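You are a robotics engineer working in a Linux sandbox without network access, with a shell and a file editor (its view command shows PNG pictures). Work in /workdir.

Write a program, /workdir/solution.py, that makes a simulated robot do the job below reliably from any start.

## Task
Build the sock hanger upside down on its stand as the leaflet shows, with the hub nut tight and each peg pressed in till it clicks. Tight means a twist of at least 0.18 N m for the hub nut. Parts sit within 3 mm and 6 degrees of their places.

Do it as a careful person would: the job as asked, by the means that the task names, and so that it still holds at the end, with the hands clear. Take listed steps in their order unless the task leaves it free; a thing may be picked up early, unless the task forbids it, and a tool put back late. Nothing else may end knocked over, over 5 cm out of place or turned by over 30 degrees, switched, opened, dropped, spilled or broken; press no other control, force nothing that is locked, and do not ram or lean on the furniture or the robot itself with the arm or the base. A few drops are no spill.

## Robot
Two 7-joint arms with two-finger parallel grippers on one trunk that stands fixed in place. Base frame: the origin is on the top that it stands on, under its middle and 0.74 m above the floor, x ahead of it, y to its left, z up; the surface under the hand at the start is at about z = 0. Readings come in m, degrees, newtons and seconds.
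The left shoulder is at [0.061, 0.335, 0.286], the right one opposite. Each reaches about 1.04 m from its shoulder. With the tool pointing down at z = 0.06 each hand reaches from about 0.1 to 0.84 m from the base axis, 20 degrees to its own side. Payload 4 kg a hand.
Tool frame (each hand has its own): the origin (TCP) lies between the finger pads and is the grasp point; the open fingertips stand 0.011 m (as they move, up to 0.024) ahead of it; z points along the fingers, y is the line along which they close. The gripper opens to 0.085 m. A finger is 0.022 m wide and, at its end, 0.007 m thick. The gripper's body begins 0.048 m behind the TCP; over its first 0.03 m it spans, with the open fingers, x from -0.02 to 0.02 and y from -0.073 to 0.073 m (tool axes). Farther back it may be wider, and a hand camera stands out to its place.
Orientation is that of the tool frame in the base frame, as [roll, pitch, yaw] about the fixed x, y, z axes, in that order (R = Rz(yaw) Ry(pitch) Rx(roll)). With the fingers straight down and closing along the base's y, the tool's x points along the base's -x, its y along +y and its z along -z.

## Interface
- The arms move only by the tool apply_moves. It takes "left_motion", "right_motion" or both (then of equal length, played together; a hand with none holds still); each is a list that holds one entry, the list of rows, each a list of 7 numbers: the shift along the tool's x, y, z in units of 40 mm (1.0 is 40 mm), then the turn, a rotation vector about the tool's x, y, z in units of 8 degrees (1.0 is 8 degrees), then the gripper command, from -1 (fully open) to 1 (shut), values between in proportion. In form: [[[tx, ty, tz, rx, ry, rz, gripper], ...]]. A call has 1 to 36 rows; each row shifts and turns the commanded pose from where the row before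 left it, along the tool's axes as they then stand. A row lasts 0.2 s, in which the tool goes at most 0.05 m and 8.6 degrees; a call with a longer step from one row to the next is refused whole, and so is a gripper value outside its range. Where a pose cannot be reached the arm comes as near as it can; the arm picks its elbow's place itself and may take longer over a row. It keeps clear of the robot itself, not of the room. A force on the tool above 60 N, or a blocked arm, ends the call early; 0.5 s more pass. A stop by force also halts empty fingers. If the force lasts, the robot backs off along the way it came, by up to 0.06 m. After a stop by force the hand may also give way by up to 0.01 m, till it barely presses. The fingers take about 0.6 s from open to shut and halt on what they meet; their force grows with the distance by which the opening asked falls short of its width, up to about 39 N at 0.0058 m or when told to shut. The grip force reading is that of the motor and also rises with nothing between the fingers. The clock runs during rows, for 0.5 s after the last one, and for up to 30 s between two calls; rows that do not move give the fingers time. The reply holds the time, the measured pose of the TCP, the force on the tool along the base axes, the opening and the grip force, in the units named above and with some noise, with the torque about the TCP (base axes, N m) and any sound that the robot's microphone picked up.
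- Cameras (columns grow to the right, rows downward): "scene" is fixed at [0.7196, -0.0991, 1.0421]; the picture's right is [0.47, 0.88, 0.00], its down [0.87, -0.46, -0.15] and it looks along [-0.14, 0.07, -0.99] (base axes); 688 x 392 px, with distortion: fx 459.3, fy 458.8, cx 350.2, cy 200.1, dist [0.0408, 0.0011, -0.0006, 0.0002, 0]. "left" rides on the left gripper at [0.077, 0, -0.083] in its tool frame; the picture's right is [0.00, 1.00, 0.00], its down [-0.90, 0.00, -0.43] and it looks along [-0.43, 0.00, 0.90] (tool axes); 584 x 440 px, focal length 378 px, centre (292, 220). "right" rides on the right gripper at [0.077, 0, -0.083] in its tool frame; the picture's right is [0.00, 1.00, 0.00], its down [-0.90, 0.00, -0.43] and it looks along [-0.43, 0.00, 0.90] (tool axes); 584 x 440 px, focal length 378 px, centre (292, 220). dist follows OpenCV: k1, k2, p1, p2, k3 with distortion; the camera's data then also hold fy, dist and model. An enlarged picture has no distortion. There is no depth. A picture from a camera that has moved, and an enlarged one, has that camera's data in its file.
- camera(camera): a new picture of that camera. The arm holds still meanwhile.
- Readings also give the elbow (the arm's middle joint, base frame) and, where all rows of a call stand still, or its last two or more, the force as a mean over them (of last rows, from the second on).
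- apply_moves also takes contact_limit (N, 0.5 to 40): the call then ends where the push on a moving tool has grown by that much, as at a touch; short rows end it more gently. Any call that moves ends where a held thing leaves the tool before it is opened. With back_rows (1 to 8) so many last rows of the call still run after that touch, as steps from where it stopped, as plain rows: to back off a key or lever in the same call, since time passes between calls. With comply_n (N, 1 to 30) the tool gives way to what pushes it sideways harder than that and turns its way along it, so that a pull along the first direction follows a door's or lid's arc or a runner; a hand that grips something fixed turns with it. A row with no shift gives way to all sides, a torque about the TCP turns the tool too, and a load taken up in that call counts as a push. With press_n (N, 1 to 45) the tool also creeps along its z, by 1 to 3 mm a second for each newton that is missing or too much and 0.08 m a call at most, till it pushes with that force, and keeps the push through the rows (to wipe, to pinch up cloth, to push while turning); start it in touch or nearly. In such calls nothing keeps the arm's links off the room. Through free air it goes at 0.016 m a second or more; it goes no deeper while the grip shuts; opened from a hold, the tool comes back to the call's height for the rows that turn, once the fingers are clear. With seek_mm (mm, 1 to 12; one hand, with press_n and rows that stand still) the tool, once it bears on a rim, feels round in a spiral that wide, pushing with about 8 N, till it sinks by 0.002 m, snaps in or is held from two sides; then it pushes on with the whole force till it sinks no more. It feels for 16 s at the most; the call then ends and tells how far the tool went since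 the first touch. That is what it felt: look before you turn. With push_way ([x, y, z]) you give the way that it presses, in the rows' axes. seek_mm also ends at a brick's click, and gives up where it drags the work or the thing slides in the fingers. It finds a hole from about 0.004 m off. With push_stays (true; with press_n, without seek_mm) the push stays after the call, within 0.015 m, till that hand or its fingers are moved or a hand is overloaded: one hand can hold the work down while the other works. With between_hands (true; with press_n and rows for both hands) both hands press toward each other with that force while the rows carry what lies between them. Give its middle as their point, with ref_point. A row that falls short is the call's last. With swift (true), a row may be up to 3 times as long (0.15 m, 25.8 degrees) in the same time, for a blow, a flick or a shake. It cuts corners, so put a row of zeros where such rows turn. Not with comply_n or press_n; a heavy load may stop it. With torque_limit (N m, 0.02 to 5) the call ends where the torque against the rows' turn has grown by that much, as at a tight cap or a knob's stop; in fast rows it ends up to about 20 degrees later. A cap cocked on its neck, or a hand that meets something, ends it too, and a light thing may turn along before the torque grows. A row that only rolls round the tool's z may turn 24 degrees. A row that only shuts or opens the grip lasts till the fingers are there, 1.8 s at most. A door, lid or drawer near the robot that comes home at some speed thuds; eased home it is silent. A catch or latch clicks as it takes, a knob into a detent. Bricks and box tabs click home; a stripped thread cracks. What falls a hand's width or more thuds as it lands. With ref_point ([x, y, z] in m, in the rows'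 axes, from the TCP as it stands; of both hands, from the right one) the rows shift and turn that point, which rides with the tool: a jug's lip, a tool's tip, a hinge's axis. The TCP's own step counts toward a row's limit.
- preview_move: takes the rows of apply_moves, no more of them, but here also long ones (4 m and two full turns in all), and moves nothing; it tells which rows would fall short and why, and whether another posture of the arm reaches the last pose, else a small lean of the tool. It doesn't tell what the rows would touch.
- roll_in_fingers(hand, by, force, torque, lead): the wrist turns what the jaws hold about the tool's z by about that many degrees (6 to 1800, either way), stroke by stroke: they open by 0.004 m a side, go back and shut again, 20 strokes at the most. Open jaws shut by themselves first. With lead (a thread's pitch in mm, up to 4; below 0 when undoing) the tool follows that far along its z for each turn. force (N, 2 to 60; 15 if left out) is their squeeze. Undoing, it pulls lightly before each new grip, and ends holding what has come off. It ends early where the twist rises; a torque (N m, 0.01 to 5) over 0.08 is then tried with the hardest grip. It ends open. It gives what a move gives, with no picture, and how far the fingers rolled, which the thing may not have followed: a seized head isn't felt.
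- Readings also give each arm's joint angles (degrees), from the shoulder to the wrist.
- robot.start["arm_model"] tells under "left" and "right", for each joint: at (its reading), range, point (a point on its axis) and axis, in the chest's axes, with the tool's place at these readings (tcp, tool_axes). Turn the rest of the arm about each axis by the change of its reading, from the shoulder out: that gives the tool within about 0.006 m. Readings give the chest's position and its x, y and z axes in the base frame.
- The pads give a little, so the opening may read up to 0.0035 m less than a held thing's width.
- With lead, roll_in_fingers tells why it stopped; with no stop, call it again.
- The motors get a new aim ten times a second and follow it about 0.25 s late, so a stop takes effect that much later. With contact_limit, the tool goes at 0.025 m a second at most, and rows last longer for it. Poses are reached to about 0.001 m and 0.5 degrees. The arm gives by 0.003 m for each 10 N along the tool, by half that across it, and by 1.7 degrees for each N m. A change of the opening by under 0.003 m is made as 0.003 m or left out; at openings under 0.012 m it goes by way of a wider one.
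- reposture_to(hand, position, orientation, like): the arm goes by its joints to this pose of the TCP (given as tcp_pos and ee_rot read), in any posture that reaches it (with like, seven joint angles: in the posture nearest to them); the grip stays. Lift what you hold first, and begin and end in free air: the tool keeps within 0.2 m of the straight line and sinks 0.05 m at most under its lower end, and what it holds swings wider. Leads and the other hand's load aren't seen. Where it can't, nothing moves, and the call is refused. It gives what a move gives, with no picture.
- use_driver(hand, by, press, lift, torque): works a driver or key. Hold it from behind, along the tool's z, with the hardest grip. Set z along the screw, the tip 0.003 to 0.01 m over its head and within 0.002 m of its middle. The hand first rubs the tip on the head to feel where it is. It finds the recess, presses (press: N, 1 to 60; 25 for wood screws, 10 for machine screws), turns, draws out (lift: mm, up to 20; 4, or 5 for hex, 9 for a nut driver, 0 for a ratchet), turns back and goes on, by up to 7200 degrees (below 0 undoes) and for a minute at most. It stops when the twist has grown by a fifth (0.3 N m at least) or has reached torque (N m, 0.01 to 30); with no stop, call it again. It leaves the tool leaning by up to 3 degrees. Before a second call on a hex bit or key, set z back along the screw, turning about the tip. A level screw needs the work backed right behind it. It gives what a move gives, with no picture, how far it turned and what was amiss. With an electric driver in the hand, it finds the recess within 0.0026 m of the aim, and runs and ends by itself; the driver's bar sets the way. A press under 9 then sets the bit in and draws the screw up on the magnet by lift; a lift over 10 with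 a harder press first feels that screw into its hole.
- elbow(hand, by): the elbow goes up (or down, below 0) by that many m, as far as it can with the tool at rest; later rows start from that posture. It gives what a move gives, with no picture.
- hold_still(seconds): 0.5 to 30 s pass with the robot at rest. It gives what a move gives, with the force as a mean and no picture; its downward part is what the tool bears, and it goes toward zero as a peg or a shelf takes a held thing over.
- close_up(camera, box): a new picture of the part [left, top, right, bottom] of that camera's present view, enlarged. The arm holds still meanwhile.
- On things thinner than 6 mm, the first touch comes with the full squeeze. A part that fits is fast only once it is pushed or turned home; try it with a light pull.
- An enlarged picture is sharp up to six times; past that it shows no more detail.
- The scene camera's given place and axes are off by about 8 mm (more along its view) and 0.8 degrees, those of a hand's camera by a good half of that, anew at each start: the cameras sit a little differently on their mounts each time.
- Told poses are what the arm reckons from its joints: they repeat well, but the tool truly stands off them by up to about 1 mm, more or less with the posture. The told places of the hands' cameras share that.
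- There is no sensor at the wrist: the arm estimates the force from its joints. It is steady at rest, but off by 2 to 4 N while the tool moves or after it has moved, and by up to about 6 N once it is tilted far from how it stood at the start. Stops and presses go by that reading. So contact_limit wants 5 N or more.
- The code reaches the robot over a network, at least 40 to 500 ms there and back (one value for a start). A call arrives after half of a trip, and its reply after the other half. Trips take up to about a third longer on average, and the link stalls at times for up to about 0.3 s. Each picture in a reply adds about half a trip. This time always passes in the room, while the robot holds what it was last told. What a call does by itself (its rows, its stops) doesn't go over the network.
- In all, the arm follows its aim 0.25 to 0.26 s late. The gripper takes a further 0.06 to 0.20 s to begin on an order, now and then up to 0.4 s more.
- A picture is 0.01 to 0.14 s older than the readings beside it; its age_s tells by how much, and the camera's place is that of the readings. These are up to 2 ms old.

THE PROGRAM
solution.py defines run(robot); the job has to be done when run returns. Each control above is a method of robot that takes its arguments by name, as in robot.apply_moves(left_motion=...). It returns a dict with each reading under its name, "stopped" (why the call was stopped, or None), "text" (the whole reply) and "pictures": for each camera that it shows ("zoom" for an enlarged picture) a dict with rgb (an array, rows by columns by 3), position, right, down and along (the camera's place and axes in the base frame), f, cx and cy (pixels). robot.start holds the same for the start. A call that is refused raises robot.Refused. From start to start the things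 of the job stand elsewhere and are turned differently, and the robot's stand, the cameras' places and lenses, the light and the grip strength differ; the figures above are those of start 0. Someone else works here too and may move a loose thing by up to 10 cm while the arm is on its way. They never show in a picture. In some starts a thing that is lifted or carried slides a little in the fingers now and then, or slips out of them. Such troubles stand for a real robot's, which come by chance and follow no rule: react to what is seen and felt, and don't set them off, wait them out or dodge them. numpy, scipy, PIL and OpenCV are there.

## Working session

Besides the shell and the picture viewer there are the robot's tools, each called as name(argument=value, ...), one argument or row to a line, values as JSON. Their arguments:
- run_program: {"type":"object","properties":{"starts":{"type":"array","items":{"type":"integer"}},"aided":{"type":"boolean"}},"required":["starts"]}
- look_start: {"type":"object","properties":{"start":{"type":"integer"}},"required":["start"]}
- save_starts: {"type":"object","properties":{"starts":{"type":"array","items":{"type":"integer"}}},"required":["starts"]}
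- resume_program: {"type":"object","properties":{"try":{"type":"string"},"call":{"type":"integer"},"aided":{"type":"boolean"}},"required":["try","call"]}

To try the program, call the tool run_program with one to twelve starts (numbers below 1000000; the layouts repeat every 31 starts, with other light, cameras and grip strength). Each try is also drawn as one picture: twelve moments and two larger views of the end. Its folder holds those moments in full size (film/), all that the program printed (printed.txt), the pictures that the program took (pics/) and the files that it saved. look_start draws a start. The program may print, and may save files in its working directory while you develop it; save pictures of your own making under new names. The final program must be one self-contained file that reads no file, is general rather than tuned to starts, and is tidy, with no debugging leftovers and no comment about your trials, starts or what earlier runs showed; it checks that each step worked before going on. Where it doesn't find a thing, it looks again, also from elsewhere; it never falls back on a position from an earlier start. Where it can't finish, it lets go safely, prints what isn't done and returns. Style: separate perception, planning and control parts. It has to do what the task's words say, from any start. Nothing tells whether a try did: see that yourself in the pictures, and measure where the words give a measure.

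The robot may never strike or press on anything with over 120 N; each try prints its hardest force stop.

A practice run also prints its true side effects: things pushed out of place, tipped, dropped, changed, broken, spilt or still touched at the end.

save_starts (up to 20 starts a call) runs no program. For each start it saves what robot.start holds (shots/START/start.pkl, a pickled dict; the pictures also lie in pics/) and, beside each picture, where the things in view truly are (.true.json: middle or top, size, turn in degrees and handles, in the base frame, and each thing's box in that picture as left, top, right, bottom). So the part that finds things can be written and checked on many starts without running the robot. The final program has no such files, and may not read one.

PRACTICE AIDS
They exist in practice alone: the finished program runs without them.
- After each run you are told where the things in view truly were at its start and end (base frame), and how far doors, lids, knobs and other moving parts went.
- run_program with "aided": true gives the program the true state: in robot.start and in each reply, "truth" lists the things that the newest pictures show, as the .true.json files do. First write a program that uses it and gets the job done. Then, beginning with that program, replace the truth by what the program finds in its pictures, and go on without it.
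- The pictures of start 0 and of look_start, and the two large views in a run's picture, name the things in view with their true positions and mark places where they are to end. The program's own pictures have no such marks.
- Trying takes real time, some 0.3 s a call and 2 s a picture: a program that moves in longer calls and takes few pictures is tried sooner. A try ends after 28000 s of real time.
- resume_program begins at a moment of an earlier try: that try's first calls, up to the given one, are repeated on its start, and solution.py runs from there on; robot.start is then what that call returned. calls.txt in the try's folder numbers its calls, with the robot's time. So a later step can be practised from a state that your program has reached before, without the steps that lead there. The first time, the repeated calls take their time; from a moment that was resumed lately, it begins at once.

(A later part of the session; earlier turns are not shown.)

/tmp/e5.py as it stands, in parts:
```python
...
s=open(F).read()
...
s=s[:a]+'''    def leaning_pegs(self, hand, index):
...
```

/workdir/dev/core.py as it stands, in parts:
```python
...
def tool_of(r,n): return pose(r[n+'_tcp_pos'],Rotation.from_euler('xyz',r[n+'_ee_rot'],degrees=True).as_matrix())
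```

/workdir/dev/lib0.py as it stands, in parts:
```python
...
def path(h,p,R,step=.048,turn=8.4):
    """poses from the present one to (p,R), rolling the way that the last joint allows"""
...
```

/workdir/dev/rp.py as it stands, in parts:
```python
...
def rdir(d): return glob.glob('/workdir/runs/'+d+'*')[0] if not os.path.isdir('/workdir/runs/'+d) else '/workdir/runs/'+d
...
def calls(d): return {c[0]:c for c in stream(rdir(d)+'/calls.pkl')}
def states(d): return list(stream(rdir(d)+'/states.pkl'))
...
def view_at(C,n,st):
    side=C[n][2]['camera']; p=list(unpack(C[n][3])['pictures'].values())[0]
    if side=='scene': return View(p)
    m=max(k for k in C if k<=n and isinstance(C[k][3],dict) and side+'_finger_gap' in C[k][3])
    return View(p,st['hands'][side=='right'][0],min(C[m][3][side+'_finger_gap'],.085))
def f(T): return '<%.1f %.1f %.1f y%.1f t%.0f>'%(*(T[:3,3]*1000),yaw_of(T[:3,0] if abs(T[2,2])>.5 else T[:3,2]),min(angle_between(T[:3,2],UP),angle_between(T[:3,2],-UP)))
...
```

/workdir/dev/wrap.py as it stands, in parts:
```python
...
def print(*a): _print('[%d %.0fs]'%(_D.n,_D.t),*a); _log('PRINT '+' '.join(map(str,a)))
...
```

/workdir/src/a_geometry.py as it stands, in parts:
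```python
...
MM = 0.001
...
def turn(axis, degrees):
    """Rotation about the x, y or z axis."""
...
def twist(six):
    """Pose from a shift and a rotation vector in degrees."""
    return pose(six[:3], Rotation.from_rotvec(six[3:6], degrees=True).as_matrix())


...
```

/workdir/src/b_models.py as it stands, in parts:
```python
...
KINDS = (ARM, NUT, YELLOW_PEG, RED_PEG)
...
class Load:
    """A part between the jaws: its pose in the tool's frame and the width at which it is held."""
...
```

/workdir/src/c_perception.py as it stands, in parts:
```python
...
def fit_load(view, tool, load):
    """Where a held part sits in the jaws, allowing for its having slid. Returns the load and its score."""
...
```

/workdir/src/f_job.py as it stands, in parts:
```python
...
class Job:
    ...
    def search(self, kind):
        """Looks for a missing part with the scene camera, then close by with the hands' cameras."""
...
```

View /workdir/pics/m.png

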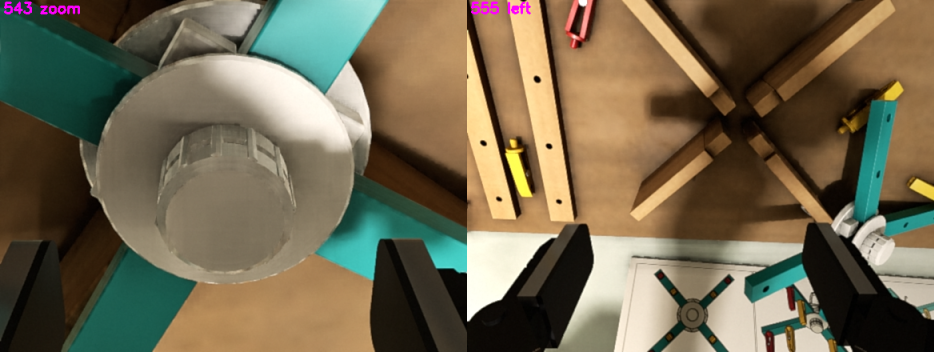

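```bash
cd /workdir; cat > /tmp/holes.py <<'EOF'
import glob,re
for d in sorted(glob.glob('/workdir/runs/019*')+glob.glob('/workdir/runs/02[34]*')):
    out=[];cur=None
    for l in open(d+'/trace.txt'):
        m=re.search(r'press_peg \((\w+)',l)
        if m: cur=dict(n=l.split()[0],h=m.group(1)[0],f=[],p='',done=False); out.append(cur)
        if cur is None: continue
        if 'find_hole ->' in l: cur['done']=True
        m=re.search(r'feel -> (\S+)',l)
        if m and not cur['done']: cur['f'].append(float(m.group(1))*1000-9.1)
        m=re.search(r' press -> (\w)',l)
        if m and len(cur['p'])<2 and 'T' not in cur['p']: cur['p']+=m.group(1)
    print(d[-12:], ' | '.join('%s%s:%s'%(c['h'],','.join('%.1f'%x for x in c['f']),c['p']) for c in out))
EOF
python /tmp/holes.py
```

```text
s/019_start0 r-1.0:FF | r3.7:T | l8.2:T | r5.9:T | l8.0:T | r5.0:T | l5.0:T | r4.4:T | l6.2:T
s/019_start1 l6.9:T | l6.0:T | r5.1:T | r4.6:T | r5.6:T | l5.7:T | r8.1:T | r6.2:T
s/019_start2 l6.0:T | l5.4:T | l12.0,12.1,8.3:T
s/019_start5 r5.4:T | r5.8:T | r8.1:T | l6.8:T | r6.2:T | r8.6,9.1,10.4,10.6,7.6:T | r7.8:T | l5.0:T
s/019_start6 r6.6:T | r5.5:T | r5.9:T | l5.1:T | r4.6:T | l5.1:T | r7.1:T | r11.1,12.5,9.3:T
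s/019_start9 r6.8:T | r6.6:T | l11.0,9.3,10.0,11.0,11.5,12.7,9.3:T | r9.4,9.8,8.1:T | l6.6:T | r10.1,6.6:T | r7.2:T | r4.5:T
/023_start12 r6.6:T | r6.7:T | l7.4:T | r6.1:T | r5.8:T | l5.4:T | r7.7:T | r6.4:T
/023_start13 r6.7:T | r4.4:T | l6.8:T | l6.0:T | r4.4:T | r6.9:T | l5.3:T | l6.1:T
/023_start14 
/023_start15 r5.0:T | r6.1:T | r4.7:T | l4.5:T | l4.9:T | r5.2:T | r6.3:T | l4.9:T
/024_start14 r9.4,8.2:T | l4.8:T | r9.0,6.1:T | r11.7,12.0,8.0:T | r11.4,11.5,11.7,11.4,11.8,11.6,11.9,11.5:FF | r9.8,10.8,9.2,10.7,11.2,11.0,11.1,10.8:FF | r8.1:T | r7.7:T | r9.6,7.2:T | r9.3,10.9,10.7,8.5:T
/024_start16 r5.6:T | l4.6:T | r16.9,17.1,16.5,16.3,15.9,16.3,16.2,16.1:FF | r0.2:FF | r6.0:T | l10.4,14.1,13.8:T | r6.0:T | r7.1:T | l6.3:T | r6.0:T
/024_start17 r5.9:T | l6.3:T | r4.4:T | r6.0:T | r4.3:T | r8.4:T | r5.2:T | l7.1:T
/024_start18 r-1.5:FF
/024_start19 
```

```bash
cd /workdir/dev; cat > /tmp/rolls.py <<'EOF'
import sys; sys.path.insert(0,'/workdir/dev')
from rp import *
import re
K={k.name:k for k in KINDS}
for d in sys.argv[1:]:
    C=calls(d); ST=states(d); res=[]
    for l in open(rdir(d)+'/trace.txt'):
        m=re.search(r'fit_load -> \(Load\((\w+ peg) (\[.*\]) w(\d+)\), (\S+)\)',l)
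        if not m: continue
        n=int(l.split()[0]); st=[s for s in ST if s['n']<=n][-1]; v=view_at(C,n,st); side=C[n][2]['camera']
        k=max(j for j in C if j<=n and isinstance(C[j][3],dict) and side+'_finger_gap' in C[j][3])
        tool=tool_of(C[k][3],side); gap=C[k][3][side+'_finger_gap']
        ih=twist(np.array(eval(m.group(2)))*[MM,MM,MM,1,1,1]); w=int(m.group(3))*MM
        a=fit_load(v,tool,Load(K[m.group(1)],ih,w)); b=fit_load(v,tool,Load(K[m.group(1)],ih@turn('z',90),w))
        end='E' if abs(ih[2,2])>.7 else 'S'
        res.append('%d%s w%d g%.1f %.2f/%.2f%s'%(n,end,w*1000+.1,gap*1000,a[1],b[1],' <<<' if b[1]>a[1]-.05 else ''))
    print(d,' | '.join(res),flush=True)
EOF
(python /tmp/rolls.py 024_start16 024_start14 023_start12 > /tmp/r1.txt &  python /tmp/rolls.py 024_start17 023_start13 023_start15 > /tmp/r2.txt; wait); cat /tmp/r1.txt /tmp/r2.txt
```

```text
024_start16 270S w12 g11.9 0.68/0.37 | 278E w12 g11.9 0.82/0.61 | 302S w12 g11.9 0.78/0.68 | 317S w12 g11.9 0.70/0.65 <<< | 326E w12 g11.9 0.69/0.44 | 348S w15 g11.9 0.59/0.71 <<< | 358E w12 g13.6 0.64/0.74 <<< | 401E w12 g15.0 0.71/0.64 | 722S w15 g17.3 0.69/0.52 | 731E w12 g11.9 0.66/0.63 <<< | 757S w15 g16.7 0.73/0.52 | 766E w12 g11.9 0.76/0.45 | 806S w12 g11.9 0.74/0.49 | 814E w12 g11.9 0.76/0.61 | 837S w12 g11.9 0.73/0.63 | 845E w12 g11.9 0.76/0.71 | 867S w12 g11.9 0.71/0.73 <<< | 876E w12 g11.9 0.72/0.49 | 899S w12 g11.9 0.67/0.65 <<< | 907E w12 g11.9 0.78/0.66
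024_start14 232S w12 g11.9 0.81/0.47 | 240E w12 g11.9 0.75/0.54 | 266S w12 g11.9 0.74/0.49 | 274E w12 g11.9 0.75/0.54 | 295S w12 g11.9 0.74/0.50 | 303E w12 g11.9 0.79/0.52 | 328S w12 g11.9 0.71/0.62 | 336E w12 g11.9 0.79/0.44 | 365S w12 g11.9 0.66/0.61 <<< | 373E w12 g11.9 0.76/0.51 | 410E w12 g11.9 0.79/0.50 | 448E w12 g11.9 0.79/0.49 | 482S w12 g11.9 0.75/0.66 | 490E w12 g11.9 0.74/0.44 | 512S w15 g16.9 0.66/0.54 | 520E w12 g11.9 0.66/0.62 <<< | 545S w12 g11.9 0.69/0.66 <<< | 569S w12 g11.9 0.76/0.49 | 577E w12 g11.9 0.77/0.64
023_start12 273S w12 g11.9 0.76/0.47 | 282E w12 g11.9 0.75/0.62 | 305S w12 g11.9 0.75/0.68 | 314E w12 g11.9 0.76/0.53 | 337S w12 g11.9 0.67/0.43 | 356S w12 g11.9 0.72/0.60 | 364E w12 g11.9 0.65/0.56 | 386S w12 g11.9 0.76/0.49 | 394E w12 g11.9 0.79/0.57 | 418S w12 g11.9 0.82/0.51 | 426E w12 g11.9 0.70/0.62 | 448S w16 g16.8 0.82/0.59 | 456E w12 g11.9 0.74/0.63 | 477S w12 g11.9 0.78/0.48 | 485E w12 g11.9 0.76/0.60 | 508S w12 g11.9 0.74/0.69 <<< | 516E w12 g11.9 0.72/0.56
024_start17 264S w12 g12.1 0.79/0.52 | 273E w12 g12.1 0.80/0.59 | 307S w12 g12.1 0.77/0.71 | 315E w12 g12.1 0.73/0.63 | 337S w12 g12.1 0.77/0.62 | 346E w12 g12.1 0.80/0.63 | 366S w12 g12.1 0.74/0.45 | 374E w12 g12.1 0.85/0.55 | 397S w12 g12.1 0.68/0.65 <<< | 405E w12 g12.1 0.80/0.66 | 433S w12 g12.1 0.75/0.51 | 441E w12 g12.1 0.78/0.59 | 465S w12 g12.1 0.84/0.48 | 474E w12 g12.1 0.78/0.62 | 493S w12 g12.1 0.77/0.54 | 501E w12 g12.1 0.80/0.50
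023_start13 251S w12 g12.0 0.81/0.48 | 260E w12 g12.0 0.67/0.50 | 284S w12 g12.0 0.71/0.67 <<< | 292E w12 g12.0 0.78/0.48 | 314S w12 g12.0 0.75/0.65 | 323E w12 g12.0 0.81/0.57 | 344S w12 g12.8 0.72/0.64 | 352E w12 g12.0 0.77/0.59 | 375S w12 g13.2 0.61/0.48 | 383E w12 g12.0 0.73/0.47 | 405S w12 g12.0 0.75/0.44 | 413E w12 g12.0 0.67/0.55 | 433S w15 g16.8 0.80/0.48 | 442E w12 g12.0 0.79/0.55 | 472S w12 g12.0 0.73/0.64 | 480E w12 g12.0 0.71/0.52
023_start15 266S w12 g12.0 0.72/0.56 | 274E w12 g12.0 0.83/0.58 | 296S w12 g12.0 0.68/0.63 | 304E w12 g12.0 0.79/0.58 | 327S w12 g12.0 0.76/0.64 | 336E w12 g12.0 0.84/0.59 | 358S w12 g12.3 0.78/0.52 | 367E w12 g12.0 0.83/0.55 | 390S w12 g12.0 0.67/0.51 | 399E w12 g12.0 0.79/0.44 | 419S w12 g12.0 0.79/0.63 | 427E w12 g12.0 0.83/0.53 | 449S w12 g12.0 0.82/0.47 | 457E w12 g12.0 0.85/0.47 | 479S w12 g12.0 0.80/0.52 | 487E w12 g12.0 0.75/0.48
```

```bash
cd /workdir; cat > /tmp/holes2.py <<'EOF'
import sys; sys.path.insert(0,'/workdir/dev')
from rp import *
import re
for d in sorted(glob.glob('/workdir/runs/019*')+glob.glob('/workdir/runs/02[34]*')):
    out=[];cur=None; last=None; load=None
    for l in open(d+'/trace.txt'):
        m=re.search(r'fit_load -> \(Load\(\w+ peg (\[.*\]) w',l)
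        if m: load=m.group(1)
        m=re.search(r'press_peg \((\w+), \d, <(\S+) (\S+) (\S+) y(\S+) ',l)
        if m: cur=dict(n=l.split()[0],h=m.group(1)[0],f=[],p='',done=False,T=[float(x) for x in m.groups()[1:]],load=load,end=None); out.append(cur)
        if cur is None: continue
        m=re.search(r'# [LR] mv.*?s <(\S+) (\S+) (\S+) y',l)
        if m: last=np.array([float(x) for x in m.groups()])
        if 'find_hole ->' in l: cur['done']=True
        m=re.search(r'feel -> (\S+)',l)
        R=turn('z',-cur['T'][3])[:3,:3]
        if m and not cur['done']: cur['f'].append((float(m.group(1))*1000-9.1,*(R@(last-cur['T'][:3]))[:2]))
        m=re.search(r' press -> (\w)',l)
        if m and len(cur['p'])<2 and 'T' not in cur['p']: cur['p']+=m.group(1); cur['end']=R@(last-cur['T'][:3])
    for c in out:
        if len(c['f'])>1 or '13' in d or '17' in d: print(d[-11:],c['n'],c['h'],c['load'],' '.join('%.1f(%.1f,%.1f)'%x for x in c['f']),c['p'],np.round(c['end'],1))
EOF
python /tmp/holes2.py
```

```text
/019_start2 300 l [-1.6, -1.0, 27.9, 0.6, 4.3, -0.2] 12.0(-0.0,-0.4) 12.1(-1.5,0.2) 8.3(2.5,0.4) T [ 3.6 -0.5  2.1]
/019_start5 374 r [-0.8, -0.8, 32.8, 1.7, 0.1, 180.0] 8.6(0.4,0.3) 9.1(1.5,-0.5) 10.4(-1.8,0.4) 10.6(-0.6,1.5) 7.6(0.2,-1.2) T [ 1.9 -1.3  5.2]
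/019_start6 483 r [1.0, -0.2, 33.7, -0.2, 1.0, 179.8] 11.1(0.9,0.2) 12.5(-1.2,-0.2) 9.3(1.8,-0.0) T [ 2.9 -0.1  3.3]
/019_start9 305 l [0.1, 0.4, 29.4, -2.9, 1.0, 179.9] 11.0(0.6,0.1) 9.3(-0.8,-0.0) 10.0(1.0,0.1) 11.0(0.7,-1.4) 11.5(-0.1,1.3) 12.7(3.0,0.2) 9.3(-0.4,0.5) T [1.3 0.5 3. ]
/019_start9 353 r [2.1, 0.1, 33.0, 0.8, 6.9, -0.1] 9.4(0.0,0.3) 9.8(-1.8,0.4) 8.1(1.9,-0.1) T [ 2.3 -0.1  1. ]
/019_start9 418 r [-0.2, 0.3, 32.7, -1.3, -0.2, -179.7] 10.1(0.2,-0.1) 6.6(2.1,0.1) T [1.8 0.  3. ]
023_start13 260 r [1.4, 0.1, 35.1, -0.5, 0.4, -0.0] 6.7(0.1,0.2) T [ 0.5  0.2 -1.5]
023_start13 292 r [2.5, -0.2, 34.1, -0.3, 2.0, 0.1] 4.4(-0.1,0.4) T [-0.1  0.9 -5.5]
023_start13 323 l [-0.4, -0.3, 31.9, -0.4, 1.8, -0.2] 6.8(0.4,-0.3) T [-0.1 -0.6  0.1]
023_start13 352 l [-2.2, -0.5, 32.2, -0.4, 1.2, -0.1] 6.0(0.4,-0.3) T [ 0.5 -0.1  0.3]
023_start13 383 r [1.1, 0.2, 34.8, 4.8, 0.5, 179.8] 4.4(-0.1,0.2) T [-1.1 -0.4 -8.2]
023_start13 413 r [1.0, 0.3, 33.8, 0.9, 0.7, 180.0] 6.9(-0.6,-0.2) T [ 0.4 -0.2 -5.5]
023_start13 442 l [-1.9, -0.4, 33.8, 0.4, 0.3, -0.1] 5.3(-0.4,-0.3) T [ 0.1 -0.3 -0.7]
023_start13 480 l [-1.3, 0.2, 33.1, -1.2, -0.3, -180.0] 6.1(-0.1,0.5) T [-0.8  0.8  0.3]
024_start14 240 r [3.5, -0.0, 34.8, -2.1, -1.4, -179.9] 9.4(-0.1,0.1) 8.2(-0.9,-0.2) T [-1.2 -0.6  0.8]
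024_start14 303 r [2.0, -0.0, 34.1, -10.4, -2.1, -179.7] 9.0(-0.1,-0.1) 6.1(1.6,0.2) T [ 1.3 -1.4  1.1]
024_start14 336 r [1.7, -1.1, 34.5, 6.4, 0.9, 179.7] 11.7(-0.4,-0.3) 12.0(-2.7,0.3) 8.0(2.5,0.1) T [3.  0.  3.1]
024_start14 373 r [2.1, -0.1, 32.4, 7.3, 1.3, 179.8] 11.4(-0.3,0.2) 11.5(-0.9,-0.6) 11.7(2.2,0.6) 11.4(0.4,-1.0) 11.8(-0.1,0.9) 11.6(3.7,-0.0) 11.9(-3.4,-0.4) 11.5(-0.1,-0.4) FF [-0.3 -0.6 11.1]
024_start14 410 r [1.2, -1.0, 32.7, 7.4, 1.4, 179.8] 9.8(1.4,0.2) 10.8(-1.8,0.2) 9.2(2.4,-0.1) 10.7(-0.4,-1.7) 11.2(-0.0,0.7) 11.0(3.4,-0.0) 11.1(-2.8,0.1) 10.8(1.2,0.1) FF [ 0.6  0.4 10.4]
024_start14 520 r [1.8, -0.2, 33.6, 0.8, -0.3, 179.8] 9.6(0.6,-0.1) 7.2(0.0,0.0) T [-0.4  0.1  2.2]
024_start14 577 r [-3.2, -0.6, 30.5, 0.9, -0.4, -0.2] 9.3(0.9,0.3) 10.9(-0.7,0.4) 10.7(1.8,0.2) 8.5(1.0,-1.5) T [ 2.1 -1.8  2.2]
024_start16 358 r [-1.5, 0.3, 28.5, 11.5, 0.1, 179.6] 16.9(-0.1,-0.4) 17.1(-1.7,0.4) 16.5(2.8,-0.2) 16.3(0.7,-1.5) 15.9(0.6,0.9) 16.3(2.8,0.2) 16.2(-2.8,-0.0) 16.1(-0.1,1.8) FF [ -0.1   1.8 -23.7]
024_start16 766 l [1.2, -0.5, 34.7, -0.5, 0.2, -0.1] 10.4(1.1,-0.2) 14.1(-3.5,0.1) 13.8(0.1,-0.5) T [ 0.1 -0.4  1. ]
024_start17 273 r [0.6, -0.3, 33.6, 1.8, 0.3, 180.0] 5.9(-0.1,-0.1) T [ 0.8 -0.2 -1.3]
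024_start17 315 l [-2.5, -0.2, 30.3, -1.2, 0.3, 179.9] 6.3(-0.7,0.0) T [0.6 0.2 0. ]
024_start17 346 r [1.1, -0.0, 41.5, -0.2, 2.0, 0.1] 4.4(-0.2,0.1) T [ 1.4 -0.6 -1.3]
024_start17 374 r [-0.1, -0.7, 33.4, -0.3, 0.7, -0.1] 6.0(-0.1,-0.2) T [0.2 0.6 0.2]
024_start17 405 r [2.1, -0.2, 33.9, -0.5, 1.0, -0.0] 4.3(-0.1,0.2) T [ 2.5  0.1 -3.5]
024_start17 441 r [-1.9, -0.2, 41.8, 1.3, -0.6, 179.8] 8.4(-0.4,0.2) T [-1.1  0.2  2.5]
024_start17 474 r [-0.7, -0.1, 33.8, 0.8, 0.2, 179.8] 5.2(-0.1,0.0) T [ 0.8 -0.  -1.6]
024_start17 501 l [-0.7, -0.5, 31.7, -0.6, -1.2, -179.9] 7.1(0.3,0.1) T [0.8 0.2 1.7]
```

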